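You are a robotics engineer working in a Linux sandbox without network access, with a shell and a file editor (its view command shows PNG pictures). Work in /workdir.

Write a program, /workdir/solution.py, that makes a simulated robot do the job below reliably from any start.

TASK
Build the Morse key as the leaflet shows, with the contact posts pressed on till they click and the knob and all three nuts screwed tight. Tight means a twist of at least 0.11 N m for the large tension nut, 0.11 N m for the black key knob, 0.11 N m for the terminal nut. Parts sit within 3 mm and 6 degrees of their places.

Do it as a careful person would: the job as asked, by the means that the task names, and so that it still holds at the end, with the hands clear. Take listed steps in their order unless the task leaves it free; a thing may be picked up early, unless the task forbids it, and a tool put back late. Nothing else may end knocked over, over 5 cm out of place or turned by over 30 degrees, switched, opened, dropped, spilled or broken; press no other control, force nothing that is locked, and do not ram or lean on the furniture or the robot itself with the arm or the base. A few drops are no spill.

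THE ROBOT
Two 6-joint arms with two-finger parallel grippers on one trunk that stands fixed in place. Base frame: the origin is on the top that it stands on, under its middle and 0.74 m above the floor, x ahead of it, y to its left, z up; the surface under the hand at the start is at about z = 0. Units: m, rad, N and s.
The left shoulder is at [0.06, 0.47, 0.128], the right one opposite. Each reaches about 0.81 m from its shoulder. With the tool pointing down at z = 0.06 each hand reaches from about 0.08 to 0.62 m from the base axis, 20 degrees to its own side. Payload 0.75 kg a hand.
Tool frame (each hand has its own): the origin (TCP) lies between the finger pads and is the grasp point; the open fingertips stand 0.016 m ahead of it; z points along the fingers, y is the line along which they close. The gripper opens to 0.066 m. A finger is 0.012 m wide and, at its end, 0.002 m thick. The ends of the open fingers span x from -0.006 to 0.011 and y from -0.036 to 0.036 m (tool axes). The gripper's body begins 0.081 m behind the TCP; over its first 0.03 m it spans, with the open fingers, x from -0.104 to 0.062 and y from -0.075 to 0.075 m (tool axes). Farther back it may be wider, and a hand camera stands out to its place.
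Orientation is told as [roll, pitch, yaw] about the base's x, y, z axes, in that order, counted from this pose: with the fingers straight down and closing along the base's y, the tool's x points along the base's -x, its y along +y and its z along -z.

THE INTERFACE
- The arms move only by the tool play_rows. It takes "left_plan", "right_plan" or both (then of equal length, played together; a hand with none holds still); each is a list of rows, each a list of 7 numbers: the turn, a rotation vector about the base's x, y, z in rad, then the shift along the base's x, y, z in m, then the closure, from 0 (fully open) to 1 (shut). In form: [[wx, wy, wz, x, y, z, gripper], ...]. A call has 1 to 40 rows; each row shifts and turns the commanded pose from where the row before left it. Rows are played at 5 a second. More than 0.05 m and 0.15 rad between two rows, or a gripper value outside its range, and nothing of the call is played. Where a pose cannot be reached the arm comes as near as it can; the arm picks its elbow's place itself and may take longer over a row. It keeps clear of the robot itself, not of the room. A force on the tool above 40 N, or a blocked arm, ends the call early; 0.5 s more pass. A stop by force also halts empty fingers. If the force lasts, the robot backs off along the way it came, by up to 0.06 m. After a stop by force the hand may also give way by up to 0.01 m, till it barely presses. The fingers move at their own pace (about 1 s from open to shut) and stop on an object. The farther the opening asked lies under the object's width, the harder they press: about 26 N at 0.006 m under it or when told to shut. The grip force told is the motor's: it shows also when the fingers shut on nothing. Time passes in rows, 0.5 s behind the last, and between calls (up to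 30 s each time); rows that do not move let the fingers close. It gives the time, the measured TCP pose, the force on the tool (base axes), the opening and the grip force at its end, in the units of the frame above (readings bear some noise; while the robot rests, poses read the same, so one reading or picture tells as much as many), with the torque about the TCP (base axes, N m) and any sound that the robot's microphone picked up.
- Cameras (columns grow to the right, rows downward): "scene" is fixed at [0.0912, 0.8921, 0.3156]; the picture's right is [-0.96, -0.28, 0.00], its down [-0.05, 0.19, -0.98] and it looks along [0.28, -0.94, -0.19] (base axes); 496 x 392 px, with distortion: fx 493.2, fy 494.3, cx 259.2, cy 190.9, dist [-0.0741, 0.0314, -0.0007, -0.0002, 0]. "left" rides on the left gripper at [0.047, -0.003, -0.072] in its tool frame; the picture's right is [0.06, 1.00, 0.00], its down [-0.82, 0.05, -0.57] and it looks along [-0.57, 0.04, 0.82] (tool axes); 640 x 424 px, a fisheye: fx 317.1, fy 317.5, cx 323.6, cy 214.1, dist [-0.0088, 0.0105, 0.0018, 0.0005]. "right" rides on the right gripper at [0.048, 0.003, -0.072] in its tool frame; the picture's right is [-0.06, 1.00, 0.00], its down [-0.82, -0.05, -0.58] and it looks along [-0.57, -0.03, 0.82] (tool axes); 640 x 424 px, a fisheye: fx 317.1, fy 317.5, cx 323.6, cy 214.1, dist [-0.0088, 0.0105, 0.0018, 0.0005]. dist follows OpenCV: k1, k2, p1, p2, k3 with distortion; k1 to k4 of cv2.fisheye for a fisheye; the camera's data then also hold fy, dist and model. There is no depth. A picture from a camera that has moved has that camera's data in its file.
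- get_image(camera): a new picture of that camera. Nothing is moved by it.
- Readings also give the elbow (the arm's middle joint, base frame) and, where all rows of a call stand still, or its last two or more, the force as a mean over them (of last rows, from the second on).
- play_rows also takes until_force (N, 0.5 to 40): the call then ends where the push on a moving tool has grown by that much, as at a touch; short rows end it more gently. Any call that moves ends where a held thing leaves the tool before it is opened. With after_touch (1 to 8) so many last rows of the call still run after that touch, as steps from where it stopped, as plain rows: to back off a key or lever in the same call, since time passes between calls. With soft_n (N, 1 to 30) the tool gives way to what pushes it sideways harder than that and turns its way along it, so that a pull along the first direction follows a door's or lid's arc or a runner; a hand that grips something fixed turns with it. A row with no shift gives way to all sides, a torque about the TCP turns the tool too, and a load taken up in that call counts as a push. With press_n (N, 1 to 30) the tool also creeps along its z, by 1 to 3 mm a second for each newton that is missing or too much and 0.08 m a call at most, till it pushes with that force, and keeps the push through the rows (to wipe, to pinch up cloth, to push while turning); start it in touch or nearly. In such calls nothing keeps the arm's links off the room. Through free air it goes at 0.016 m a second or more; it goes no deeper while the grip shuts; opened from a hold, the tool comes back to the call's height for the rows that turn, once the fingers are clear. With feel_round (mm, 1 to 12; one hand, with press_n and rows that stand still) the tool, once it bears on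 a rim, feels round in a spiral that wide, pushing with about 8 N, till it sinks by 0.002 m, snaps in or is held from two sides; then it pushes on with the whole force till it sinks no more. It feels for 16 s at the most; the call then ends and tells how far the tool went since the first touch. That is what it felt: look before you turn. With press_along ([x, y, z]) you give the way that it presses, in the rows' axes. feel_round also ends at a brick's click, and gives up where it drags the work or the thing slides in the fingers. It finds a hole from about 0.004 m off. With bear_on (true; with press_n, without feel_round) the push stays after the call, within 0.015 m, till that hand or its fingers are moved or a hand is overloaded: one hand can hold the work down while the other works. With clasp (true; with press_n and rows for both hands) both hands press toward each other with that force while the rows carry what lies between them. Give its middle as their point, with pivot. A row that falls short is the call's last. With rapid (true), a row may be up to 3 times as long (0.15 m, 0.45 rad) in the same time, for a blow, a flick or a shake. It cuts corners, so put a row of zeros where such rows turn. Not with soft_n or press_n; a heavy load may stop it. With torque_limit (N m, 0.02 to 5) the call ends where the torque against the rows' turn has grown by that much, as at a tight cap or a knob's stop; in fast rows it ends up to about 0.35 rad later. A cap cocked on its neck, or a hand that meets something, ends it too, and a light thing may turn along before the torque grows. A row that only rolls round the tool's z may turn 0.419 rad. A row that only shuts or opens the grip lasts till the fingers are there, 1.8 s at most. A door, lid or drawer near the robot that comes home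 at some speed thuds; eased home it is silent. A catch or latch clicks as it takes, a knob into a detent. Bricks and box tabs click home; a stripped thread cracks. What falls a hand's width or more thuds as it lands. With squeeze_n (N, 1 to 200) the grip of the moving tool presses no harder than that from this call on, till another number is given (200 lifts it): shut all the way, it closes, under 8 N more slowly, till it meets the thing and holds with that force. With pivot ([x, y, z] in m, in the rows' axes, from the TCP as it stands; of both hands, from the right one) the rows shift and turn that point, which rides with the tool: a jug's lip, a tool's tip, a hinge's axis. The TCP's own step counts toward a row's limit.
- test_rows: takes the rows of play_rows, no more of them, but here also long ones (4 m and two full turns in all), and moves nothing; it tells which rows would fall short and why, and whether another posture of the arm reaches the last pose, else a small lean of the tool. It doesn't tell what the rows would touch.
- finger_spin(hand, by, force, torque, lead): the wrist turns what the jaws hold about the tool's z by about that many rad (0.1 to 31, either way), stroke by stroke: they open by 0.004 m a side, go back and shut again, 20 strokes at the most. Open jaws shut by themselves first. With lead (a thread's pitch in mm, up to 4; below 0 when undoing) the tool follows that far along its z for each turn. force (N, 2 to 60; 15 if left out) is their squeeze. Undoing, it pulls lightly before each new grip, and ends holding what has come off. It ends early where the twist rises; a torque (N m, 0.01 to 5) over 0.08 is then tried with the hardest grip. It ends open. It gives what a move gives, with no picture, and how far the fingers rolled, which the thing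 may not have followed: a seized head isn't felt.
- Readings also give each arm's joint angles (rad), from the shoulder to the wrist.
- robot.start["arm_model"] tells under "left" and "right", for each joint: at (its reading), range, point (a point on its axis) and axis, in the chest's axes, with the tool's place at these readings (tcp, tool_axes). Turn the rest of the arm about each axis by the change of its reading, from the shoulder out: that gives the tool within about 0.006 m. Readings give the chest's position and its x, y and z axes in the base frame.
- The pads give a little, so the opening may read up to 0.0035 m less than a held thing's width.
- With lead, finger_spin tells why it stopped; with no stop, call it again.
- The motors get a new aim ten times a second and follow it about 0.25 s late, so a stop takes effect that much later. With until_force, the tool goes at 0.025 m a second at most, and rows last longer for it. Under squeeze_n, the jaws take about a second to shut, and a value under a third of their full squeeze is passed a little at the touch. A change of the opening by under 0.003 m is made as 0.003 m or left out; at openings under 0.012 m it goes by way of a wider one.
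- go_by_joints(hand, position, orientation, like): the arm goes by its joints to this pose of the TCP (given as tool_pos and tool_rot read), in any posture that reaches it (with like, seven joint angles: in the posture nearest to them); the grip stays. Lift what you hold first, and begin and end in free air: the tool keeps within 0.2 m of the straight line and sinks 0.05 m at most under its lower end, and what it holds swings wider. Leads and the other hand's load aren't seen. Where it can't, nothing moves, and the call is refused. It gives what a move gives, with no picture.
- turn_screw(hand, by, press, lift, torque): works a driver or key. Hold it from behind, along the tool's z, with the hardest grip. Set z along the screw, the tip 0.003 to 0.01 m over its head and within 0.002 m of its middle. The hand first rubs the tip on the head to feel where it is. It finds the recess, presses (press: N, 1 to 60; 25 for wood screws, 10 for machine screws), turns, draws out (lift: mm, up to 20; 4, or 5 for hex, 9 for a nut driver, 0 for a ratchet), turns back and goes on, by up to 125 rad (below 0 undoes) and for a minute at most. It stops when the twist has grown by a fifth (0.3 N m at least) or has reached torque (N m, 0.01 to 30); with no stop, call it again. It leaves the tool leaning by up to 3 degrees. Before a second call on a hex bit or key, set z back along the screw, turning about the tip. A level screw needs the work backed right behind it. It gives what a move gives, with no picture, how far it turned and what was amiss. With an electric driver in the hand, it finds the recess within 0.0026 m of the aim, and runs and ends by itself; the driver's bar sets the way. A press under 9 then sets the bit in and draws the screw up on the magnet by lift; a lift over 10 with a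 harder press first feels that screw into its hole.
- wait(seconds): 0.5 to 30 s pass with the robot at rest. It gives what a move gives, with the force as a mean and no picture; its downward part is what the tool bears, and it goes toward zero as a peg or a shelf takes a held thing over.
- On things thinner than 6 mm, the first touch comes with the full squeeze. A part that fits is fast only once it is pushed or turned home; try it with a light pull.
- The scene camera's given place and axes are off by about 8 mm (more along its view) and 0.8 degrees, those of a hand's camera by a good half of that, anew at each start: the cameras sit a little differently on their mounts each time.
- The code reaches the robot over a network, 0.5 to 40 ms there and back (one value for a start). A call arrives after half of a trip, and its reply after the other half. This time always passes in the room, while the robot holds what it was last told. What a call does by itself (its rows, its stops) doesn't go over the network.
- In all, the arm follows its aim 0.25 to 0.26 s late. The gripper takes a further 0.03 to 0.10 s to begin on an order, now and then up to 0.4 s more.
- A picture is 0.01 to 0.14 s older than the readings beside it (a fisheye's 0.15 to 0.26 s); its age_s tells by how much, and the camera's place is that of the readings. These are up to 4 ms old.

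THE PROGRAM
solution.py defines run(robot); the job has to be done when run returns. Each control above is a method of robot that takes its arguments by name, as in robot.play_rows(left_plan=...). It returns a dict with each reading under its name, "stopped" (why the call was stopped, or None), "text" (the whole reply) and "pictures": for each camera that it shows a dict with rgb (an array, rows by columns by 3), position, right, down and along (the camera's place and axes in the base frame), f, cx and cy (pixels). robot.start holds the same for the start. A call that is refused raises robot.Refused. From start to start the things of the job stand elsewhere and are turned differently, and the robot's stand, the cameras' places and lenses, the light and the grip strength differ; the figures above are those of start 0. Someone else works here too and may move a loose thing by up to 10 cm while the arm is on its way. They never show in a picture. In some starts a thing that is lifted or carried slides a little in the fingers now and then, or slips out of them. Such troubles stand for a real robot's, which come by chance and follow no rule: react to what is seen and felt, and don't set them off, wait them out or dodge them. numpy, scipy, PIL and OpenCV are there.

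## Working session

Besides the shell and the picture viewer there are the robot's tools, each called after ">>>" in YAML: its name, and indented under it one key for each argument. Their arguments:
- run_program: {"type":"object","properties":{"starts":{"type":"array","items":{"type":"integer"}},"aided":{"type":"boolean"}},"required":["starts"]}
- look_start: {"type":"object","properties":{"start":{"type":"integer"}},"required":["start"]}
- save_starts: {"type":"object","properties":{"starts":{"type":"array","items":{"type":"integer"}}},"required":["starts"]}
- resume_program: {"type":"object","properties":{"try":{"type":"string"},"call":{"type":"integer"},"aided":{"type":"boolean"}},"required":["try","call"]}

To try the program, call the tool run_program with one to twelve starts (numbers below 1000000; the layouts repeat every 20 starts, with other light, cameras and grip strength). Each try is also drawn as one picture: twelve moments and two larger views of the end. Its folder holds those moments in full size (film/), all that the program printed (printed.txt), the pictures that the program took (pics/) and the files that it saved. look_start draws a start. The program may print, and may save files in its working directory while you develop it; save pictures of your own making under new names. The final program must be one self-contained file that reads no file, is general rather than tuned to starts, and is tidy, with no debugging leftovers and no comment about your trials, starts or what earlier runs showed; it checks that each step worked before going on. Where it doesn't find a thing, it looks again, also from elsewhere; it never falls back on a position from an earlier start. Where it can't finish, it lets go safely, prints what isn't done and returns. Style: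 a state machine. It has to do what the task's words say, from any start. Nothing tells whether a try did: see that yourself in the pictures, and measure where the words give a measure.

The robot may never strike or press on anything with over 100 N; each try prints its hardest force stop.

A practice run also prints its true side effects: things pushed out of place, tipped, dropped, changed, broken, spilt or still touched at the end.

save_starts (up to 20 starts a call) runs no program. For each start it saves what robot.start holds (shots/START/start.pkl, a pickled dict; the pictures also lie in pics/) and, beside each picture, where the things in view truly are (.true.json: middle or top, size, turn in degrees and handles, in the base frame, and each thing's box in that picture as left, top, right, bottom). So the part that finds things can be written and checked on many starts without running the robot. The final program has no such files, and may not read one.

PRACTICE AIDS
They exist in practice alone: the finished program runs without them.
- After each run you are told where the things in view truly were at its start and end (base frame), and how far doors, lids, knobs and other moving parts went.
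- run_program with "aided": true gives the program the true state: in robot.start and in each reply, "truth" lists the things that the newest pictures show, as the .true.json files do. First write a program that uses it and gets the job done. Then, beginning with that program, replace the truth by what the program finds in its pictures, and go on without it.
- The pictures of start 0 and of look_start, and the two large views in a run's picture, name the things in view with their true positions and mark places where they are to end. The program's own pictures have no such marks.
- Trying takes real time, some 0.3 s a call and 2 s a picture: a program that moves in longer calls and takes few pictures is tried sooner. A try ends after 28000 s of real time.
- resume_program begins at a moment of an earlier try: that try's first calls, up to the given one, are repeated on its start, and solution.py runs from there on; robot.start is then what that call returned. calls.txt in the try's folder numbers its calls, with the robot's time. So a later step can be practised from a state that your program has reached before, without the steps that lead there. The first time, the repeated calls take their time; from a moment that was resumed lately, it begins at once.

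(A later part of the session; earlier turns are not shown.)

```bash
cd /workdir; ls; ls src dev; wc src/*; cat solution.py; ls tmp/halt 2>/dev/null
```

```text
dev
pics
runs
shots
solution.py
src
start0
tmp
dev:
__pycache__
bundle.py
cal.py
calls.py
devlib.py
digest.py
ed.py
exp.py
harness.py
heldz.py
joints.py
kin0.py
kinfit.py
lib.py
mock.py
moves.py
names.py
percept.py
plans.py
replay.py
reviews.py
screws.py
show.py
sn.py
view.py
views.py

src:
a_basics.py
b_shapes.py
c_vision.py
d_arm.py
e_kit.py
f_hand.py
g_scene.py
h_parts.py
i_room.py
j_plan.py
k_bench.py
l_job.py
   111    378   2852 src/a_basics.py
   103    662   5233 src/b_shapes.py
   156    942   7857 src/c_vision.py
    66    464   3537 src/d_arm.py
   121    925   6806 src/e_kit.py
   313   1885  15717 src/f_hand.py
    60    408   3379 src/g_scene.py
   245   1858  14111 src/h_parts.py
   111    787   5928 src/i_room.py
   176   1334  10493 src/j_plan.py
   159    843   7757 src/k_bench.py
   457   2383  21927 src/l_job.py
  2078  12869 105597 total
import sys; sys.path.insert(0,'/workdir/dev')
from harness import *
def run(robot):
    main(robot,order={21:[4,6],22:[0,1,2,3,8,9,10,11,12]}.get(number()))
```

```bash
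cd /workdir/src; cat a_*.py b_*.py c_*.py d_*.py
```

```text
import collections
import enum
import itertools
import math
import re

import cv2
import numpy as np
from scipy import ndimage
from scipy.optimize import linear_sum_assignment
from scipy.spatial.transform import Rotation

# --------------------------------------------------------------------------
# Poses (4 x 4 matrices, metres and radians)
# --------------------------------------------------------------------------

MM = 0.001
DEG = math.pi / 180
X, Y, Z = np.eye(3)
TOOL_DOWN = np.diag([-1.0, 1.0, -1.0])


def norm(v):
    return float(np.linalg.norm(v))


def unit(v):
    v = np.asarray(v, float)
    return v / (np.linalg.norm(v, axis=-1, keepdims=True) + 1e-12)


def skew(v):
    return np.array([[0, -v[2], v[1]], [v[2], 0, -v[0]], [-v[1], v[0], 0]])


def turn(w):
    """Rotation matrix of a rotation vector."""
    return cv2.Rodrigues(np.asarray(w, float))[0]


def about(axis, angle):
    """The rotation about a coordinate axis, for one angle or many."""
    i, j = (axis + 1) % 3, (axis + 2) % 3
    R = np.zeros(np.shape(angle) + (3, 3))
    R[..., axis, axis] = 1
    R[..., i, i] = R[..., j, j] = np.cos(angle)
    R[..., j, i] = np.sin(angle)
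    R[..., i, j] = -R[..., j, i]
    return R


def turn_vector(R):
    return Rotation.from_matrix(R).as_rotvec()


def angle_between(a, b):
    return math.acos(max(-1.0, min(1.0, float(unit(a) @ unit(b)))))


def turn_onto(a, b):
    """The least rotation that takes direction a onto direction b."""
    axis = np.cross(a, b)
    if norm(axis) < 1e-9:
        axis = np.cross(a, X if abs(a[0]) < 0.9 else Y)
    return turn(unit(axis) * angle_between(a, b))


def pose(p=(0, 0, 0), R=np.eye(3)):
    """One pose or many."""
    T = np.zeros(np.broadcast_shapes(np.shape(p)[:-1], R.shape[:-2]) + (4, 4))
    T[..., :3, :3], T[..., :3, 3], T[..., 3, 3] = R, p, 1
    return T


def flat_pose(place):
    """The pose for x, y and a turn about z."""
    return pose((place[0], place[1], 0), about(2, place[2]))


def inverse(T):
    back = np.swapaxes(T[..., :3, :3], -1, -2)
    return pose(-(back @ T[..., :3, 3:])[..., 0], back)


def apply(T, points):
    return np.asarray(points, float) @ T[:3, :3].T + T[:3, 3]


def moved(T, step):
    """T turned about its own origin by step[:3] and shifted by step[3:]."""
    return pose(T[..., :3, 3] + step[3:], turn(step[:3]) @ T[..., :3, :3])


def shifted(T, shift):
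    return pose(T[..., :3, 3] + shift, T[..., :3, :3])


def step_between(A, B):
    """The step for which moved(A, step) is B."""
    return np.r_[turn_vector(B[:3, :3] @ A[:3, :3].T), B[:3, 3] - A[:3, 3]]


def heading(angle):
    return np.array([math.cos(angle), math.sin(angle), 0.0])


def tool_axes(yaw=0.0, lean=0.0):
    """Fingers down, closing line level; a lean above 0 lowers the camera's side."""
    return about(2, yaw) @ about(1, -lean) @ TOOL_DOWN


# --------------------------------------------------------------------------
# Shapes: unions of convex solids, with points along their edges
# --------------------------------------------------------------------------

HULL_PLANES = 14


class Solid:
    """The convex body between two polygons (given in mm) with equally many corners."""

    def __init__(self, low, high, spacing=2.5):
        low, high = np.array(low, float) * MM, np.array(high, float) * MM
        self.corners = np.vstack([low, high])
        middle = self.corners.mean(0)
        low_next, high_next = np.roll(low, -1, 0), np.roll(high, -1, 0)
        spots = np.vstack([(low + high + low_next + high_next) / 4, low.mean(0), high.mean(0)])
        normals = unit(np.vstack([np.cross(high_next - low, high - low_next),
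                                  np.cross(low - spots[-2], low_next - spots[-2]).sum(0),
                                  np.cross(high - spots[-1], high_next - spots[-1]).sum(0)]))
        normals *= np.sign(((spots - middle) * normals).sum(1))[:, None]
        self.faces, self.normals, self.spots = [*np.stack([low, low_next, high_next, high], 1), low, high], normals, spots
        n = len(low)
        sides = np.arange(n)
        start, end = np.vstack([low, high, low]), np.vstack([low_next, high_next, high])
        counts = np.maximum(1, np.round(np.linalg.norm(end - start, axis=1) / MM / spacing + 0.013)).astype(int)
        edge = np.repeat(np.arange(3 * n), counts)
        share = np.concatenate([(np.arange(c) + 0.5) / c for c in counts])
        first = np.r_[sides, sides, sides]
        second = np.r_[np.full(n, n), np.full(n, n + 1), np.roll(sides, 1)]
        self.edges = np.stack([start[edge] + share[:, None] * (end - start)[edge], unit(end - start)[edge],
                               normals[first[edge]], normals[second[edge]]], 1)
        self.crease = (self.edges[:, 2] * self.edges[:, 3]).sum(1) < 0.9
        faces = np.r_[np.linspace(0, n, HULL_PLANES - 2, endpoint=False).astype(int), n, n + 1]
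        inset = (0.35 * MM + 0.036 * norm(low[0] - spots[-2]) * (faces < n) * (n > 12))
        self.planes = np.c_[normals[faces], (normals * spots).sum(1)[faces] - inset]


def circle(radius, centre, axis=Z, count=36):
    across = turn_onto(Z, axis)
    angles = np.arange(count) * 2 * math.pi / count
    return centre + 1.002 * radius * (np.outer(np.cos(angles), across[:, 0]) + np.outer(np.sin(angles), across[:, 1]))


def lathe(profile, at=(0, 0, 0), axis=Z, count=36):
    """Solids of revolution from (radius, height) points in mm."""
    at = np.array(at, float)
    return [Solid(circle(r0, at + axis * z0, axis, count), circle(r1, at + axis * z1, axis, count), 1.5)
            for (r0, z0), (r1, z1) in zip(profile, profile[1:]) if z1 > z0]


def block(x0, x1, y0, y1, z0, z1, spacing=2.5):
    outline = [(x0, y0), (x1, y0), (x1, y1), (x0, y1)]
    return [Solid([c + (z0,) for c in outline], [c + (z1,) for c in outline], spacing)]


def rim(radius, at, normal=Z):
    """The edge points of a hole's mouth in a face."""
    points = circle(radius, np.array(at, float), normal, 14) * MM
    along = unit(np.roll(points, -1, 0) - np.roll(points, 1, 0))
    normals = np.tile(normal, (len(points), 1))
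    return np.stack([points, along, normals, normals], 1)


class Shape:
    def __init__(self, solids, rims=()):
        self.solids, self.rims = solids, rims
        self.edges = np.concatenate([s.edges for s in solids] + list(rims))
        self.crease = np.concatenate([s.crease for s in solids] + [np.ones(len(r), bool) for r in rims])
        self.planes = np.array([s.planes for s in solids])
        self.corners = np.vstack([s.corners for s in solids])

    def hides(self, points, eye):
        """Which points the shape hides from the eye (all in the shape's own frame)."""
        normals = self.planes[..., :3]
        room = self.planes[..., 3:] - normals @ points.T
        rate = normals @ (eye - points).T
        reach = room / np.where(np.abs(rate) < 1e-12, 1e-12, rate)
        enters = np.where(rate < 0, reach, 0.0).max(1).clip(0)
        leaves = np.where(rate >= 0, reach, 1.0).min(1).clip(None, 1)
        return (leaves > enters).any(0)

    def seen_from(self, eye, outline_only=False):
        """Indices of the edge points that show."""
        sight = eye - self.edges[:, 0]
        first = (sight * self.edges[:, 2]).sum(1) > 0
        second = (sight * self.edges[:, 3]).sum(1) > 0
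        shown = first != second
        if not outline_only:
            shown |= first & second & self.crease
        index = np.flatnonzero(shown)
        return index[~self.hides(self.edges[index, 0], eye)]


def finger(side):
    """A finger in the tool's frame, with its gripping edge at y = 0."""
    def level(near, far, inner, outer, z):
        return [(near, side * inner, z), (far, side * inner, z), (far, side * outer, z), (near, side * outer, z)]
    blade = Solid(level(8.32, -1.81, 0, 1.15, 16), level(23.35, -27.31, 6.97, 30.63, -56), 1.5)
    root = Solid(level(17, -27, 7, 32, -54), level(26, -27, 7, 36, -76))
    return Shape([blade, root] + lathe([(11.5, 6), (11.5, 28)], (16.5, 0, -49), Y * side, 24))


FINGERS = {side: finger(side) for side in (-1, 1)}
# --------------------------------------------------------------------------
# Pictures, and fitting shapes to the edges in them
# --------------------------------------------------------------------------

OPPONENT = np.array([[0.3, 0.5, 0.2], [0.9, -0.9, 0.0], [0.3, 0.3, -0.6]], np.float32)
PEAKS = 4


class View:
    """A fisheye picture with the pose of its camera."""

    def __init__(self, picture):
        self.rgb = picture["rgb"]
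        self.focal = np.array([picture["f"], picture.get("fy", picture["f"])])
        self.centre = np.array([picture["cx"], picture["cy"]])
        self.lens = np.array(picture["dist"][:4])
        axes = np.array([picture["right"], picture["down"], picture["along"]]).T
        self.told = pose(picture["position"], Rotation.from_matrix(axes).as_matrix())
        self.camera = self.told
        rows, columns = np.indices(self.rgb.shape[:2])
        self.free = (np.hypot(columns - self.centre[0], rows - self.centre[1]) < 1.05 * self.focal[0]).astype(np.uint8)

    def pixels(self, local):
        """Where points given in the camera's frame show."""
        off = np.hypot(local[..., 0], local[..., 1]) + 1e-12
        angle = np.arctan2(off, local[..., 2])
        square, k = np.minimum(angle * angle, 1.7), self.lens
        scale = angle * (1 + square * (k[0] + square * (k[1] + square * (k[2] + square * k[3])))) / off
        return local[..., :2] * scale[..., None] * self.focal + self.centre

    def project(self, points):
        return self.pixels((np.asarray(points, float) - self.camera[:3, 3]) @ self.camera[:3, :3])

    def rays(self, pixels):
        flat = (np.asarray(pixels, float) - self.centre) / self.focal
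        radius = np.linalg.norm(flat, axis=-1, keepdims=True) + 1e-12
        angle, k = radius, self.lens
        for _ in range(5):
            square = angle * angle
            angle = radius / (1 + square * (k[0] + square * (k[1] + square * (k[2] + square * k[3]))))
        return np.concatenate([flat / radius * np.sin(angle), np.cos(angle)], -1) @ self.camera[:3, :3].T

    def sample(self, image, pixels):
        grid = np.clip(np.atleast_2d(pixels), -9, 9999).astype(np.float32)
        found = cv2.remap(image, grid.reshape(len(grid), -1, 2), None, cv2.INTER_LINEAR)
        return found.reshape(np.shape(pixels)[:-1] + image.shape[2:])

    def shows(self, pixels):
        return self.sample(self.free, pixels) > 0 if len(pixels) else np.zeros(0, bool)


def any_contrast(slope, level):
    return np.linalg.norm(slope @ OPPONENT.T, axis=-1) / (1.0 + 0.02 * level.mean(-1))


def darker_inside(slope, level):
    return slope.mean(-1) / (2.0 + 0.06 * level.mean(-1))


def brighter_inside(slope, level):
    return -darker_inside(slope, level)


def greener_outside(slope, level):
    red, green = level[..., 0] + 4, level[..., 1] + 4
    return (slope[..., 1] / green - slope[..., 0] / red) / 0.02


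class Probes:
    """Edge points of a shape in one picture, each with the picture's edges found across it."""

    def __init__(self, view, shape, local, span, contrast=any_contrast, screens=(), chosen=None):
        self.view = view
        eye = inverse(local)[:3, 3]
        index = shape.seen_from(eye, contrast is not any_contrast)
        if chosen is not None:
            index = index[chosen[index]]
        index = index[view.shows(view.pixels(apply(local, shape.edges[index, 0])))]
        for screen, screen_local in screens:
            back = inverse(screen_local)
            index = index[~screen.hides(apply(back @ local, shape.edges[index, 0]), back[:3, 3])]
        edges = shape.edges[index]
        self.index, self.points = index, edges[:, 0]
        self.pixels = view.pixels(apply(local, self.points))
        along = unit(view.pixels(apply(local, self.points + 1e-4 * edges[:, 1])) - self.pixels)
        outward = view.pixels(apply(local, self.points + 1e-4 * (edges[:, 2] + edges[:, 3]))) - self.pixels
        self.across = along[:, ::-1] * (1, -1)
        self.across *= np.where((self.across * outward).sum(1) < 0, -1, 1)[:, None]
        self.offsets = np.zeros((len(index), PEAKS))
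        self.strengths = np.zeros((len(index), PEAKS))
        if len(index):
            self._search(along, span, contrast)

    def _search(self, along, span, contrast):
        stride = max(1.0, span / 14)
        steps = np.arange(-math.ceil(span / stride) - 2, math.ceil(span / stride) + 3) * stride
        line = self.pixels[:, None] + steps[None, :, None] * self.across[:, None]
        values = np.mean([self.view.sample(self.view.rgb, line + side * along[:, None]) for side in (-1.2, 0, 1.2)], 0)
        slope = (values[:, 2:] - values[:, :-2]) / 2
        level = (values[:, 2:] + values[:, 1:-1] + values[:, :-2]) / 3
        free = self.view.shows(line)
        strength = contrast(slope, level)
        before, here, after = strength[:, :-2], strength[:, 1:-1], strength[:, 2:]
        peak = (here > before) & (here >= after) & (here > 0) & free[:, :-4] & free[:, 4:]
        size = np.linalg.norm(slope @ OPPONENT.T, axis=-1) if contrast is not greener_outside else strength
        bend = np.minimum(size[:, :-2] - 2 * size[:, 1:-1] + size[:, 2:], -1e-6)
        places = steps[2:-2] + stride * np.clip((size[:, :-2] - size[:, 2:]) / (2 * bend), -0.9, 0.9)
        here = np.where(peak, here, 0.0)
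        best = np.argsort(-here, axis=1)[:, :PEAKS]
        self.offsets = np.take_along_axis(places, best, 1)
        strongest = np.take_along_axis(here, best, 1)
        self.strengths = strongest ** 2 / (strongest ** 2 + 1.0 + (0.25 * strongest[:, :1]) ** 2)

    def shift(self, local):
        """How far across its edge each point lies from where it was probed."""
        return ((self.view.pixels(apply(local, self.points)) - self.pixels) * self.across).sum(1)

    def match(self, shift, blur):
        """Each point's distance to the picture's edge, and how much it counts."""
        misses = self.offsets - shift[:, None]
        votes = self.strengths * np.exp(-0.5 * (misses / blur) ** 2)
        total = votes.sum(1)
        return (votes * misses).sum(1) / (total + 1e-9), total / (total + 0.15)

    def support(self, shift, blur=0.9):
        return (self.strengths * np.exp(-0.5 * ((self.offsets - shift[:, None]) / blur) ** 2)).max(1)


def adjust(probe, place, start, spread, spans=(10, 4), centre=None):
    """Fit numbers to edges.

    place(numbers) gives shapes' poses in their cameras' frames, probe(poses, span) their Probes;
    spread tells how far each number is expected to lie from centre.
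    Returns the numbers, their covariance and the support of each edge point.
    """
    numbers = np.array(start, float)
    centre = numbers.copy() if centre is None else centre
    prior = np.diag(1 / np.square(spread)) if np.ndim(spread) == 1 else np.linalg.inv(spread)
    for span in spans:
        poses = place(numbers)
        probes = probe(poses, span)
        nudged = [place(numbers + 1e-5 * e) for e in np.eye(len(numbers))]
        slopes = np.vstack([np.stack([p.shift(n[i]) for n in nudged], 1) for i, p in enumerate(probes)]) / 1e-5
        cuts = np.cumsum([len(p.points) for p in probes])[:-1]
        step = np.zeros(len(numbers))
        for blur in np.repeat(np.geomspace(0.45 * span, max(0.7, 0.12 * span), 4), 2):
            found = [p.match(s, blur) for p, s in zip(probes, np.split(slopes @ step, cuts))]
            misses, weights = (np.concatenate(x) for x in zip(*found))
            weighted = slopes.T * (weights / (1.0 + blur * blur))
            information = weighted @ slopes + prior
            step += np.linalg.solve(information, weighted @ misses + prior @ (centre - numbers - step))
        support = [p.support(s) for p, s in zip(probes, np.split(slopes @ step, cuts))]
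        numbers = numbers + step
    return numbers, np.linalg.inv(information), support


# --------------------------------------------------------------------------
# An arm's kinematics
# --------------------------------------------------------------------------

MOVING_JOINTS = [0, 1, 3, 4, 5, 6]
TOOL_IN_WRIST = np.array([[0, 0, 1.0], [0, 1, 0], [-1, 0, 0]])
ELBOW_OFFSET = math.atan2(0.05955, 0.3)
LEAST_BEND = 0.25
LOWEST_ANGLES = np.array([-2.0, -0.7, 0.49, -2.4, 0.35, -2.9])
HIGHEST_ANGLES = np.array([2.0, 1.17, 2.75, 2.4, 2.02, 2.9])


class Arm:
    """Waist, shoulder, elbow and a spherical wrist; the left arm's angles are mirrored onto the right's."""

    def __init__(self, start, side):
        model = start["arm_model"][side]
        points = np.array(model["point"])
        mirror = math.copysign(1, model["axis"][0][2])
        self.signs = np.array([mirror, 1, 1, mirror, 1, mirror])
        self.shoulder = points[1] + start["chest position"]
        self.upper = norm(points[3] - points[1])
        self.fore = norm(points[5] - points[3])
        self.hand = norm(model["tcp"] - points[5])

    def angles(self, reading):
        return np.array(reading)[MOVING_JOINTS] * self.signs

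    def forward(self, q):
        """The tool's pose, and its turn and shift per radian of each joint."""
        waist = about(2, q[0])
        elbow = self.shoulder + self.upper * (waist @ about(1, q[1] + ELBOW_OFFSET))[:, 2]
        forearm = waist @ about(1, q[1] + q[2] - math.pi / 2)
        wrist = elbow + self.fore * forearm[:, 0]
        rolled = forearm @ about(0, q[3])
        hand = rolled @ about(1, q[4]) @ about(0, q[5])
        tcp = wrist + self.hand * hand[:, 0]
        axes = np.array([Z, waist[:, 1], waist[:, 1], forearm[:, 0], rolled[:, 1], hand[:, 0]])
        places = np.array([self.shoulder, self.shoulder, elbow, wrist, wrist, wrist])
        return pose(tcp, hand @ TOOL_IN_WRIST), np.vstack([axes.T, np.cross(axes, tcp - places).T])

    def backward(self, T):
        """The joint angles, elbow up, for one tool pose or many; what is out of reach is drawn nearer."""
        way = T[..., :3, 3] - self.hand * T[..., :3, 2] - self.shoulder
        level = np.hypot(way[..., 0], way[..., 1])
        span = np.clip(np.hypot(level, way[..., 2]), 0.05, (self.upper + self.fore) * math.cos(LEAST_BEND / 2))
        waist, rise = np.arctan2(way[..., 1], way[..., 0]), np.arctan2(way[..., 2], level)
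        upper = rise + np.arccos((self.upper ** 2 + span ** 2 - self.fore ** 2) / (2 * self.upper * span))
        fore = rise - np.arccos((self.fore ** 2 + span ** 2 - self.upper ** 2) / (2 * self.fore * span))
        W = np.swapaxes(about(2, waist) @ about(1, -fore), -1, -2) @ T[..., :3, :3] @ TOOL_IN_WRIST.T
        return np.stack([waist, math.pi / 2 - upper - ELBOW_OFFSET, upper - fore + ELBOW_OFFSET,
                         np.arctan2(W[..., 1, 0], -W[..., 2, 0]), np.arccos(np.clip(W[..., 0, 0], -1, 1)),
                         np.arctan2(W[..., 0, 1], W[..., 0, 2])], -1)

    def loads(self, q):
        """The weight's torque on shoulder and elbow."""
        elbow = 3.65 * np.sin(q[..., 1] + q[..., 2])
        return np.stack([elbow + 6.5 * np.sin(q[..., 1] + ELBOW_OFFSET), elbow], -1)

    def sag(self, q):
        """How far each joint's aim has to lie from where the joint is to rest."""
        return -np.array([0, 3.3e-3 * self.loads(q)[0], 5e-3, 0, 1.5e-3, 0])

    def play(self, q):
        """How far each joint's aim runs ahead before friction lets the joint follow."""
        return np.array([3.5, 10 + 1.3 * self.loads(q)[0], 7.5, 3, 5.5, 3.5]) * 1e-3
```

```bash
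cd /workdir/src; cat e_*.py f_*.py
```

```text
# --------------------------------------------------------------------------
# The kit. Its frame lies on the table under the base's middle, x toward the terminals.
# --------------------------------------------------------------------------

BOARD_HALF = np.array([0.140, 0.300])
BOARD_TOP = 0.010
BASE_HALF = np.array([0.078, 0.052])
BASE_TOP = 0.0284
FRONT_PIN, REAR_PIN, ROD = (-42.3, 0), (50.5, 0), (-14.1, 0)
CRADLE_PINS = (14.1, -23.2), (14.1, 23.2)
LINE, EARTH = (58.5, -38.2), (58.5, 38.2)
LEVER_STUD, LEVER_HOLE, LEVER_AXLE = -62.3, -6.6, 21.5


def pin(at, low, top):
    return lathe([(2.4, low), (2.4, top - 2), (1.1, top)], at + (0,), count=18)


def rectangle(x, y, z):
    return [(-x, -y, z), (x, -y, z), (x, y, z), (-x, y, z)]


def cradle_shape():
    solids = block(-10, 10, -30, 30, 0, 7)
    for y0, y1 in ((-15.1, -7.1), (7.1, 15.1)):
        solids += block(-10, 10, y0, y1, 7, 22.2)
        for (x0, x1), (a, b) in (((-10, -3.3), (-8.15, -5.5)), ((3.3, 10), (5.5, 8.15))):
            solids += block(x0, x1, y0, y1, 22.2, 30.75)
            solids.append(Solid([(x0, y0, 30.75), (x1, y0, 30.75), (x1, y1, 30.75), (x0, y1, 30.75)],
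                                [(a, y0, 33), (b, y0, 33), (b, y1, 33), (a, y1, 33)]))
    return Shape(solids, [rim(2.9, (0, y, 7)) for y in (-23.25, 23.25)])


def lever_shape():
    solids = block(-70, 70, -5.9, 5.9, 0, 9.8, 3) + pin((LEVER_STUD, 0), 9.8, 24)
    return Shape(solids + lathe([(2.4, -17), (2.4, 17)], (LEVER_AXLE, 0, 5), Y, 18), [rim(3.5, (LEVER_HOLE, 0, 9.8))])


def turned_shape(profile, lower_hole, upper_hole):
    holes = [rim(r, (0, 0, z), way) for r, z, way in ((lower_hole, 0, -Z), (upper_hole, profile[-1][1], Z)) if r]
    return Shape(lathe(profile), holes)


def nut_shape(radius):
    return turned_shape([(5.85, 0), (5.85, 4.1), (radius, 4.1), (radius, 13)], 3.2, 2.58)


BOARD = Shape(block(-139.7, 139.7, -299.5, 299.5, 1.0, 10, 6))
BASE = Shape([Solid(rectangle(76.95, 51, 10), rectangle(78.2, 52.2, 25.6), 3),
              Solid(rectangle(78.2, 52.2, 25.6), rectangle(75.5, 49.5, 28.3), 3)])
BASE_FACE = Shape(block(-73, 73, -47, 47, 28, 28.4, 5))
FITTINGS = Shape(pin(FRONT_PIN, 33.9, 36) + pin(REAR_PIN, 33.9, 36) + pin(ROD, 61, 75.3)
                 + [s for at in CRADLE_PINS for s in pin(at, 36.9, 39)]
                 + [s for at in (LINE, EARTH)
                    for s in pin(at, 37.9, 50.8) + lathe([(7.95, 28.5), (7.95, 29.25)], at + (0,))])
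MARKINGS = Shape(block(37, 45.5, -49, -27, 28, 28.5) + block(37, 45.5, 25, 51, 28, 28.5) + pin(ROD, 28.4, 61)
                 + [s for at in (FRONT_PIN, REAR_PIN, LINE, EARTH) + CRADLE_PINS for s in pin(at, 28.4, 38)])
FIXTURES = Shape(block(-45, 45, 290, 298, 10, 24) + block(-45, 45, -298, -290, 10, 24)
                 + block(42, 48, -196, -156, 10, 18) + block(-48, -42, -196, -156, 10, 18)
                 + lathe([(9, 10), (9, 18)], (60, -240, 0)))
LABELS = Shape(block(-137, -123, 221, 294, 10, 10.2))
LEAFLET = Shape([Solid([(0, -210, 0), (60, -210, 0), (60, 210, 0), (0, 210, 0)],
                       [(125, -210, 265), (127, -210, 265), (127, 210, 265), (125, 210, 265)], 8)])
TRUNK = Shape([Solid(circle(80, 0 * Z, count=12), circle(80, 600 * Z, count=12), 20)])
SHOULDER = Shape([Solid(circle(105, 0 * Z, count=12), circle(105, 300 * Z, count=12), 20)])
GREY, BRASS, RED_PAINT, GREEN_PAINT, BROWN = range(5)


class Kind:
    """A kind of part; its frame lies in its underside, z up as it is fitted.

    It is gripped across y, where it is so wide, at one of the heights (the best comes first; all in mm).
    Its tone is its blueness and brightness against the board's; it may rest upright, on its side, head down or tilted.
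    """

    def __init__(self, name, shape, paint, width, heights, most_lean=18, round_=True, two_way=False, tone=None, rests=()):
        self.name, self.shape, self.paint, self.tone = name, shape, paint, tone
        self.width, self.heights, self.most_lean = width * MM, np.array(heights) * MM, most_lean * DEG
        self.round, self.two_way, self.rests = round_, two_way, (0, 90) + (180,) * (not two_way) + rests
        self.height = shape.corners[:, 2].max()
        self.radius = np.hypot(*shape.corners[:, :2].T).max()
        self.middle = Z * (self.height / 2 if round_ else self.heights[0])
        self.points = shape.edges[::max(1, len(shape.edges) // 90), 0]


COLLAR = turned_shape([(7.45, 0), (7.45, 9.8)], 2.7, 2.7)
POST = Kind("contact post", turned_shape([(7.05, 0), (7.05, 17), (3, 20)], 3.2, 0), GREY, 14, (10, 12.5, 8),
            most_lean=9, tone=(0.16, 0.15), rests=(143,))
SPRING = Kind("coil spring", turned_shape([(5.77, 0), (5.77, 20)], 4.3, 4.3), GREY, 12, (11, 14, 8),
              two_way=True, tone=(0.13, -0.2))
CRADLE = Kind("brass bearing cradle", cradle_shape(), BRASS, 30, (19, 22), round_=False)
RED = Kind("red collar", COLLAR, RED_PAINT, 15, (5.8, 7.3), two_way=True)
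GREEN = Kind("green collar", COLLAR, GREEN_PAINT, 15, (5.8, 7.3), two_way=True)
NUT = Kind("terminal nut", nut_shape(8.35), GREY, 16.7, (8.6, 10.3, 6.2), tone=(0.16, 0.15))
LEVER = Kind("brass key lever", lever_shape(), BRASS, 12, (6, 8), round_=False)
PLATE = Kind("brown finger plate", turned_shape([(20, 0), (20, 4.3)], 2.85, 2.85), BROWN, 40, (2, 4.7), two_way=True)
BUSH = Kind("white bush", turned_shape([(8.05, 0), (8.05, 7.8)], 2.65, 2.65), GREY, 16, (5.4, 6.6),
            two_way=True, tone=(0.09, 0.3))
KNOB = Kind("black key knob", turned_shape([(7.1, 0), (7.1, 11), (13.75, 13.8), (13.75, 22.8), (9.9, 26.7), (1, 28.3)], 3, 0),
            GREY, 27.5, (18.5, 20.5), tone=(0.17, -0.7), rests=(64,))
TENSION_NUT = Kind("large tension nut", nut_shape(10.78), BRASS, 21.5, (8.6, 10.3, 6.2))
LEVER_WITH_PLATE = Kind("lever with plate", Shape(LEVER.shape.solids + lathe([(20, 9.8), (20, 14.1)], (LEVER_STUD, 0, 0))),
                        BRASS, 12, (6,), round_=False)


class Step:
    """A part's place on the base, the tip of what it goes over, and its thread's length (all in mm)."""

    def __init__(self, kind, at, level, tip, thread=0.0):
        self.kind, self.with_lever = kind, kind in (LEVER, PLATE, KNOB)
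        self.place = pose(np.array(at + (level,)) * MM)
        self.rise, self.thread = (tip - level) * MM, thread * MM


LEVER_STEP, KEY_STUD = Step(LEVER, (-7.4, 0), 48.3, 75.3), (-7.4 + LEVER_STUD, 0)
STEPS = [Step(POST, FRONT_PIN, 28.4, 36), Step(POST, REAR_PIN, 28.4, 36),
         Step(SPRING, ROD, 28.4, 75.3), Step(CRADLE, (14.1, 0), 28.4, 39),
         Step(RED, LINE, 30, 50.8), Step(GREEN, EARTH, 30, 50.8),
         Step(NUT, LINE, 40, 50.8, 4.8), Step(NUT, EARTH, 40, 50.8, 4.8),
         LEVER_STEP, Step(PLATE, KEY_STUD, 58.1, 72.3), Step(BUSH, ROD, 58, 75.3),
         Step(TENSION_NUT, ROD, 66, 75.3, 4.8), Step(KNOB, KEY_STUD, 62.5, 72.3, 4.8)]
# --------------------------------------------------------------------------
# Where the hands truly are: a filter over the arms' errors, fed by pictures of the kit
# --------------------------------------------------------------------------

ROBOT_PLACE, BASE_PLACE = slice(0, 3), slice(3, 6)
OFFSETS, SHIFT, BENDS, TIP, LOCAL = slice(0, 6), slice(6, 9), slice(9, 11), slice(11, 14), slice(14, 20)
LOCAL_SPREAD = np.r_[[0.18 * DEG] * 3, [0.6 * MM] * 3]
ARM_SPREAD = np.r_[np.array([1.0, 1.2, 1.5, 2.0, 2.5, 2.5]) * DEG, [1.5 * MM] * 3, 0.001, 0.004, [MM] * 3, LOCAL_SPREAD]
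BASE_SPREAD = np.array([2.5 * MM, 2.5 * MM, 1.5 * DEG])
LOCAL_RANGE = 0.6


class Calibration:
    """The places of robot and base in the board's frame, and each arm's joint offsets, bending, fingertip and local error."""

    def __init__(self):
        self.own = {"left": 6 + np.arange(20), "right": 26 + np.arange(20)}
        self.seen_at = {"left": np.zeros(6), "right": np.zeros(6)}
        self.begin((0, 0, 0))

    def begin(self, board):
        """Start afresh from the board's rough place in the robot's frame."""
        self.numbers = np.r_[inverse(flat_pose(board))[:2, 3], -board[2], np.zeros(3 + 2 * len(ARM_SPREAD))]
        self.cover = np.diag(np.square(np.r_[25 * MM, 25 * MM, 3 * DEG, BASE_SPREAD, ARM_SPREAD, ARM_SPREAD]))

    def robot(self):
        return flat_pose(self.numbers[ROBOT_PLACE])

    def base(self):
        return flat_pose(self.numbers[BASE_PLACE])

    def doubt_base(self):
        """Base and board stand loose, so any touch may have shifted them."""
        self.cover[:6, :6] += np.diag(np.r_[BASE_SPREAD / 6, BASE_SPREAD] ** 2)

    def nearness(self, hand, q):
        return math.exp(-norm(q - self.seen_at[hand.side]) / LOCAL_RANGE)

    def true_angles(self, hand, q):
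        own = self.numbers[self.own[hand.side]]
        true = q + own[OFFSETS]
        true[..., 1:3] += own[BENDS] * hand.arm.loads(q)
        return true

    def tool(self, hand, q):
        own = self.numbers[self.own[hand.side]]
        T = self.robot() @ shifted(hand.arm.forward(self.true_angles(hand, q))[0], own[SHIFT]) @ pose(own[TIP])
        return moved(T, own[LOCAL] * self.nearness(hand, q))

    def rough_angles(self, hand, T):
        """The joint readings for one pose or many, leaving the local error aside."""
        own = self.numbers[self.own[hand.side]]
        true = hand.arm.backward(shifted(inverse(self.robot()) @ T @ pose(-own[TIP]), -own[SHIFT]))
        return 2 * true - self.true_angles(hand, true)

    def angles(self, hand, T):
        """The joint readings at which the tool truly has this pose."""
        local = self.numbers[self.own[hand.side]][LOCAL] * self.nearness(hand, self.rough_angles(hand, T))
        return self.rough_angles(hand, moved(T, -local))

    def expect(self, hand, q):
        """Carry the local error over to this posture; return how tool and base depend on all numbers."""
        own = self.own[hand.side]
        keep = np.ones(len(self.numbers))
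        keep[own[LOCAL]] = share = self.nearness(hand, q)
        self.numbers *= keep
        self.cover *= np.outer(keep, keep)
        self.cover[own[LOCAL], own[LOCAL]] += (1.02 - share ** 2) * LOCAL_SPREAD ** 2
        self.seen_at[hand.side] = q
        R = self.robot()[:3, :3]
        T, J = hand.arm.forward(self.true_angles(hand, q))
        J = np.vstack([R @ J[:3], R @ J[3:]])
        H = np.zeros((9, len(self.numbers)))
        H[3:5, :2], H[:6, 2], H[6:, BASE_PLACE] = np.eye(2), np.r_[Z, np.cross(Z, R @ T[:3, 3])], np.eye(3)
        shifts = np.eye(6)[:, 3:] @ R
        H[:6, own] = np.c_[J, shifts, J[:, 1:3] * hand.arm.loads(q), shifts @ T[:3, :3], np.eye(6)]
        return H

    def learn(self, H, step, cover):
        """Take in that tool and base lay by step from where they were expected, known to within cover."""
        expected = H @ self.cover @ H.T
        gain = self.cover @ H.T @ np.linalg.inv(expected)
        self.numbers += gain @ step
        self.cover -= gain @ (expected - cover) @ gain.T
        self.cover = (self.cover + self.cover.T) / 2


# --------------------------------------------------------------------------
# A hand: moving it in spite of its joints' friction, and its camera
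# --------------------------------------------------------------------------

OPEN = 0.066
ROW_TURN, ROW_ROLL, ROW_SHIFT, MOST_ROWS = 0.145, 0.41, 0.045, 40
JITTER = np.array([1, 2, 2, 1.8, 3, 3]) * 1e-3
PADS = np.array([1.5, 0, 13]) * MM
HELD_SPREAD = np.r_[np.array([1.5, 4, 1.5]) * DEG, np.array([0.6, 0.7, 0.6, 2, 1.5]) * MM]
TOUCH = 12.0
JOINT_CHOICES = [np.flatnonzero([n >> j & 1 for j in range(6)]) for n in range(64)]


def backed_off(tool, by):
    """The tool drawn back as nearly upward as it can go while the fingers slide past what lies between them."""
    closing = tool[..., :3, 1]
    return shifted(tool, by * unit(Z - closing * closing[..., 2:]))


class Hand:
    def __init__(self, robot, side, calibration):
        self.robot, self.side, self.calibration = robot, side, calibration
        self.arm = Arm(robot.start, side)
        self.slack = np.zeros(6)
        self.closure, self.white, self.clicked, self.resting = 0.0, None, False, True
        self.read(robot.start)
        self.mount = inverse(self.told) @ View(robot.start["pictures"][side]).told

    def listen(self, reply):
        self.clicked |= bool(re.search("heard:.*(click|snap)", reply.get("text", "")))
        return reply

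    def read(self, reply):
        get = lambda name: reply[f"{self.side}_{name}"]
        self.stopped, self.gap, self.lift = reply.get("stopped"), get("finger_gap"), get("ft_force")[2]
        self.told = pose(get("tool_pos"), Rotation.from_euler("xyz", get("tool_rot")).as_matrix() @ TOOL_DOWN)
        self.twist = -np.array(get("torque")) @ self.told[:3, 2]
        coarse = self.arm.angles(get("joint angles"))
        T, J = self.arm.forward(coarse)
        weighted = J.T * np.array([1, 1, 1, 60, 60, 60])
        self.q = coarse + np.linalg.solve(weighted @ J + 0.3 * np.eye(6), weighted @ step_between(T, self.told))

    @property
    def tool(self):
        return self.calibration.tool(self, self.q)

    def angles(self, T):
        return self.calibration.angles(self, T)

    def play(self, aims):
        """Play the rows between successive aims of the joints."""
        poses = [self.arm.forward(aim)[0] for aim in aims]
        rows = []
        for a, b in zip(poses, poses[1:]):
            step = step_between(a, b)
            rolling = norm(np.cross(step[:3], a[:3, 2])) < 1e-6 and norm(step[3:]) < 1e-6
            count = math.ceil(max(norm(step[:3]) / (ROW_ROLL if rolling else ROW_TURN), norm(step[3:]) / ROW_SHIFT, 1e-9))
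            rows += [[float(x) for x in step / count] + [self.closure]] * count
        for first in range(0, len(rows), MOST_ROWS):
            self.read(self.listen(self.robot.play_rows(**{f"{self.side}_plan": rows[first:first + MOST_ROWS]})))
            if self.stopped:
                break
        self.resting = not self.stopped and norm(np.array(rows)[-2:, :6]) < 1e-6

    def drive(self, path, rest=1, take_up=1.0, touching=False):
        """Follow a path of joint readings; a moving joint's aim leads by its friction, an idle one's is centred.

        Where the tool is touching, what it falls short by is kept in mind as a push. Tells whether it ran to the end.
        """
        began = last = self.q
        aims = [last + self.arm.sag(last) + self.slack]
        for q in path:
            slack = take_up * np.clip((q - last) / 3e-4, -1, 1) * self.arm.play(q)
            aims.append(q + self.arm.sag(q) + slack)
            last = q
        self.play(aims + [aims[-1]] * rest)
        self.slack = slack + last - self.q
        if self.stopped:
            self.slack = -self.arm.sag(self.q)
        elif not touching and self.lift < TOUCH:
            play, way = self.arm.play(self.q), np.sign(self.q - began)
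            if len(path) > 1:
                way = np.where(way == np.sign(last - path[-2]), way, 0)
            trust = np.clip(np.abs(self.q - began) / JITTER / 4 - 0.2, 0, 0.8) * np.abs(way)
            self.slack = (1 - trust) * np.clip(self.slack, -play, play) + trust * way * play
        return not self.stopped

    def strain(self, tools):
        """How awkward each of these tool poses is for the arm; infinite where it cannot take it."""
        q = self.calibration.rough_angles(self, tools)
        possible = ((q > LOWEST_ANGLES) & (q < HIGHEST_ANGLES)).all(-1) & (self.calibration.true_angles(self, q)[..., 2] > 0.49)
        excess = np.stack([(0.95 - q[..., 2]) / 0.13, (0.7 - q[..., 4]) / 0.35, (q[..., 4] - 1.8) / 0.25,
                           np.abs(q[..., 3]) / 1.6, np.abs(q[..., 5]) / 5])
        return np.where(possible, np.square(excess.clip(0)).sum(0), np.inf)

    def correction(self, goal, point, tolerance):
        """The small joint step toward a pose that least suffers from friction, and the error it is to mend."""
        T = self.tool
        arm = T[:3, :3] @ point
        error = np.r_[step_between(T, goal)[:3], apply(goal, point) - apply(T, point)] / tolerance
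        R = self.calibration.robot()[:3, :3]
        J = self.arm.forward(self.calibration.true_angles(self, self.q))[1]
        J = np.vstack([R @ J[:3], R @ J[3:] - skew(arm) @ R @ J[:3]]) / tolerance[:, None]
        play, best = self.arm.play(self.q), (np.inf, None)
        for joints in JOINT_CHOICES:
            step = np.zeros(6)
            step[joints] = np.linalg.solve(J[:, joints].T @ J[:, joints] + 50 * np.eye(len(joints)), J[:, joints].T @ error)
            doubt = (0.8 * JITTER + 0.08 * np.abs(np.sign(step) * play - self.slack)) * (step != 0)
            cost = np.square(J @ step - error).sum() + np.square(J * doubt).sum()
            if cost < best[0] and (len(joints) or np.abs(error).max() < 1):
                best = (cost, step)
        return best[1], error

    def settle(self, goal, point, across=0.5 * MM, height=1.0 * MM, tilt=0.8 * DEG, tries=7):
        """Bring a point that rides with the tool onto its place in the goal pose; returns how far off it stays."""
        tolerance = np.array([tilt, tilt, tilt, across, across, height])
        for _ in range(tries):
            step, error = self.correction(goal, point, tolerance)
            if np.abs(error).max() < 1:
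                break
            self.drive([self.q + (0.7 if np.abs(error).max() < 3 else 1) * step], take_up=0.9)
            if self.stopped or self.lift > TOUCH + 2:
                self.relax()
                break
        return norm(apply(goal, point) - apply(self.tool, point))

    def line(self, goal, pace=0.02):
        """Joint readings along the straight way to a pose."""
        start = self.tool
        step = step_between(start, goal)
        count = math.ceil(max(norm(step[3:]) / pace, norm(step[:3]) / (3 * pace), 1e-9))
        return [self.angles(moved(start, step * (k + 1) / count)) for k in range(count)]

    def above(self, goal):
        return self.tool[2, 3] - goal[2, 3]

    def offset(self, change, pieces=1):
        """Change the joints' aims by so much, whatever push they hold already."""
        aims = self.q + self.arm.sag(self.q) + self.slack + np.linspace(0 * change, change, pieces + 1)
        self.play(aims)
        self.slack = (self.q if self.stopped else aims[-1]) - self.q - self.arm.sag(self.q)

    def push(self, shift):
        self.offset(self.angles(shifted(self.tool, shift)) - self.angles(self.tool))

    def roll(self, by):
        self.offset(np.eye(6)[5] * by, math.ceil(abs(by) / ROW_ROLL + 1e-9))

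    def lower(self, goal, push=0.0, pace=0.004, sway=0.0):
        """Go straight down to a pose, rolling to and fro by sway; while the tool is held up, aim up to push beyond it."""
        path = np.array(self.line(goal, pace))
        to_go = np.arange(len(path))[::-1]
        path[:, 5] += sway * np.sin(to_go * math.pi / 3) * np.minimum(1, to_go / 6)
        self.drive(path, touching=True)
        for _ in range(round(push / (2 * MM))):
            if not self.stopped and self.above(goal) > MM:
                self.push(-Z * 2 * MM)

    def relax(self):
        self.drive([self.q])

    def back_off(self, by):
        self.drive(self.line(backed_off(self.tool, by), 0.012))

    def aim_gap(self, gap):
        self.closure = float(np.clip(1 - gap / OPEN, 0, 1))

    def pause(self):
        self.offset(np.zeros(6))

    def grip(self, gap):
        self.aim_gap(gap)
        self.pause()

    def holds(self, kind, give=0.0045):
        return self.closure == 1 and -give < self.gap - kind.width < 0.0025

    def finger_poses(self, gap):
        """The fingers' shapes with their poses in the camera's frame."""
        return [(FINGERS[side], inverse(self.mount) @ pose(Y * side * gap / 2)) for side in (-1, 1)]

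    def picture(self):
        """Pictures lag behind the readings, so the hand has to be at rest for one."""
        if not self.resting:
            self.pause()
        view = View(self.listen(self.robot.get_image(camera=self.side))["pictures"][self.side])
        view.camera = self.tool @ self.mount
        view.hand, view.q, view.gap = self, self.q, self.gap
        return view

    def mask_fingers(self, view):
        for shape, local in self.finger_poses(view.gap):
            for solid in shape.solids:
                outline = cv2.convexHull(np.round(view.pixels(apply(local, solid.edges[:, 0]))).astype(np.int32))
                cv2.fillConvexPoly(view.free, outline, 0)
        view.free = cv2.erode(view.free, np.ones((5, 5), np.uint8))

    def fit_mount(self, views, spans=(45, 20, 8, 3)):
        """Find the camera's true place on the hand from the fingers' outlines."""
        cases = [(view, FINGERS[side], pose(Y * side * view.gap / 2)) for view in views for side in (-1, 1)]
        points = FINGERS[1].edges[:, 0]
        blade = (np.arange(len(points)) < len(FINGERS[1].solids[0].edges)) & (points[:, 2] > -0.045)
        chosen = blade & ((points[:, 0] < 0) | (points[:, 2] > -0.026))
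        place = lambda x: [inverse(moved(self.mount, x)) @ finger for _, _, finger in cases]
        probe = lambda poses, span: [Probes(view, shape, local, span, darker_inside, chosen=chosen)
                                     for (view, shape, _), local in zip(cases, poses)]
        step, _, support = adjust(probe, place, np.zeros(6), np.r_[[0.5 * DEG] * 3, [5 * MM] * 3], spans)
        self.mount = moved(self.mount, step)
        return np.concatenate(support).mean()

    def fit_held(self, view, kind, held):
        """The edges' support and the pose of the held part in the tool's frame; it may have slid down or swung."""
        pads, camera, fingers = pose(PADS), inverse(self.mount), self.finger_poses(view.gap)
        down, sight = -self.tool[2, :3] * (1, 0, 1), unit(apply(held, kind.middle) - self.mount[:3, 3])
        moved_by = lambda x: shifted(moved(pads, x[:6]), x[6] * down) @ inverse(pads) @ held
        place = lambda x: [camera @ shifted(moved_by(x), x[7] * sight)]
        probe = lambda poses, span: [Probes(view, kind.shape, poses[0], span, any_contrast, fingers)]
        best = (-1.0, held)
        for swing, slide in [(0, 0), (0, 4), (15, 0), (-15, 0), (15, 4), (-15, 4), (32, 2), (-32, 2)]:
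            start = np.r_[Y * swing * DEG, 0, 0, 0, slide * MM, 0]
            step, _, support = adjust(probe, place, start, HELD_SPREAD, (14, 8, 4))
            score = support[0].sum() / (len(support[0]) + 3) - 0.04 * bool(swing or slide)
            best = max(best, (score, moved_by(step)), key=lambda option: option[0])
            if best[0] > 0.58:
                break
        return best
```

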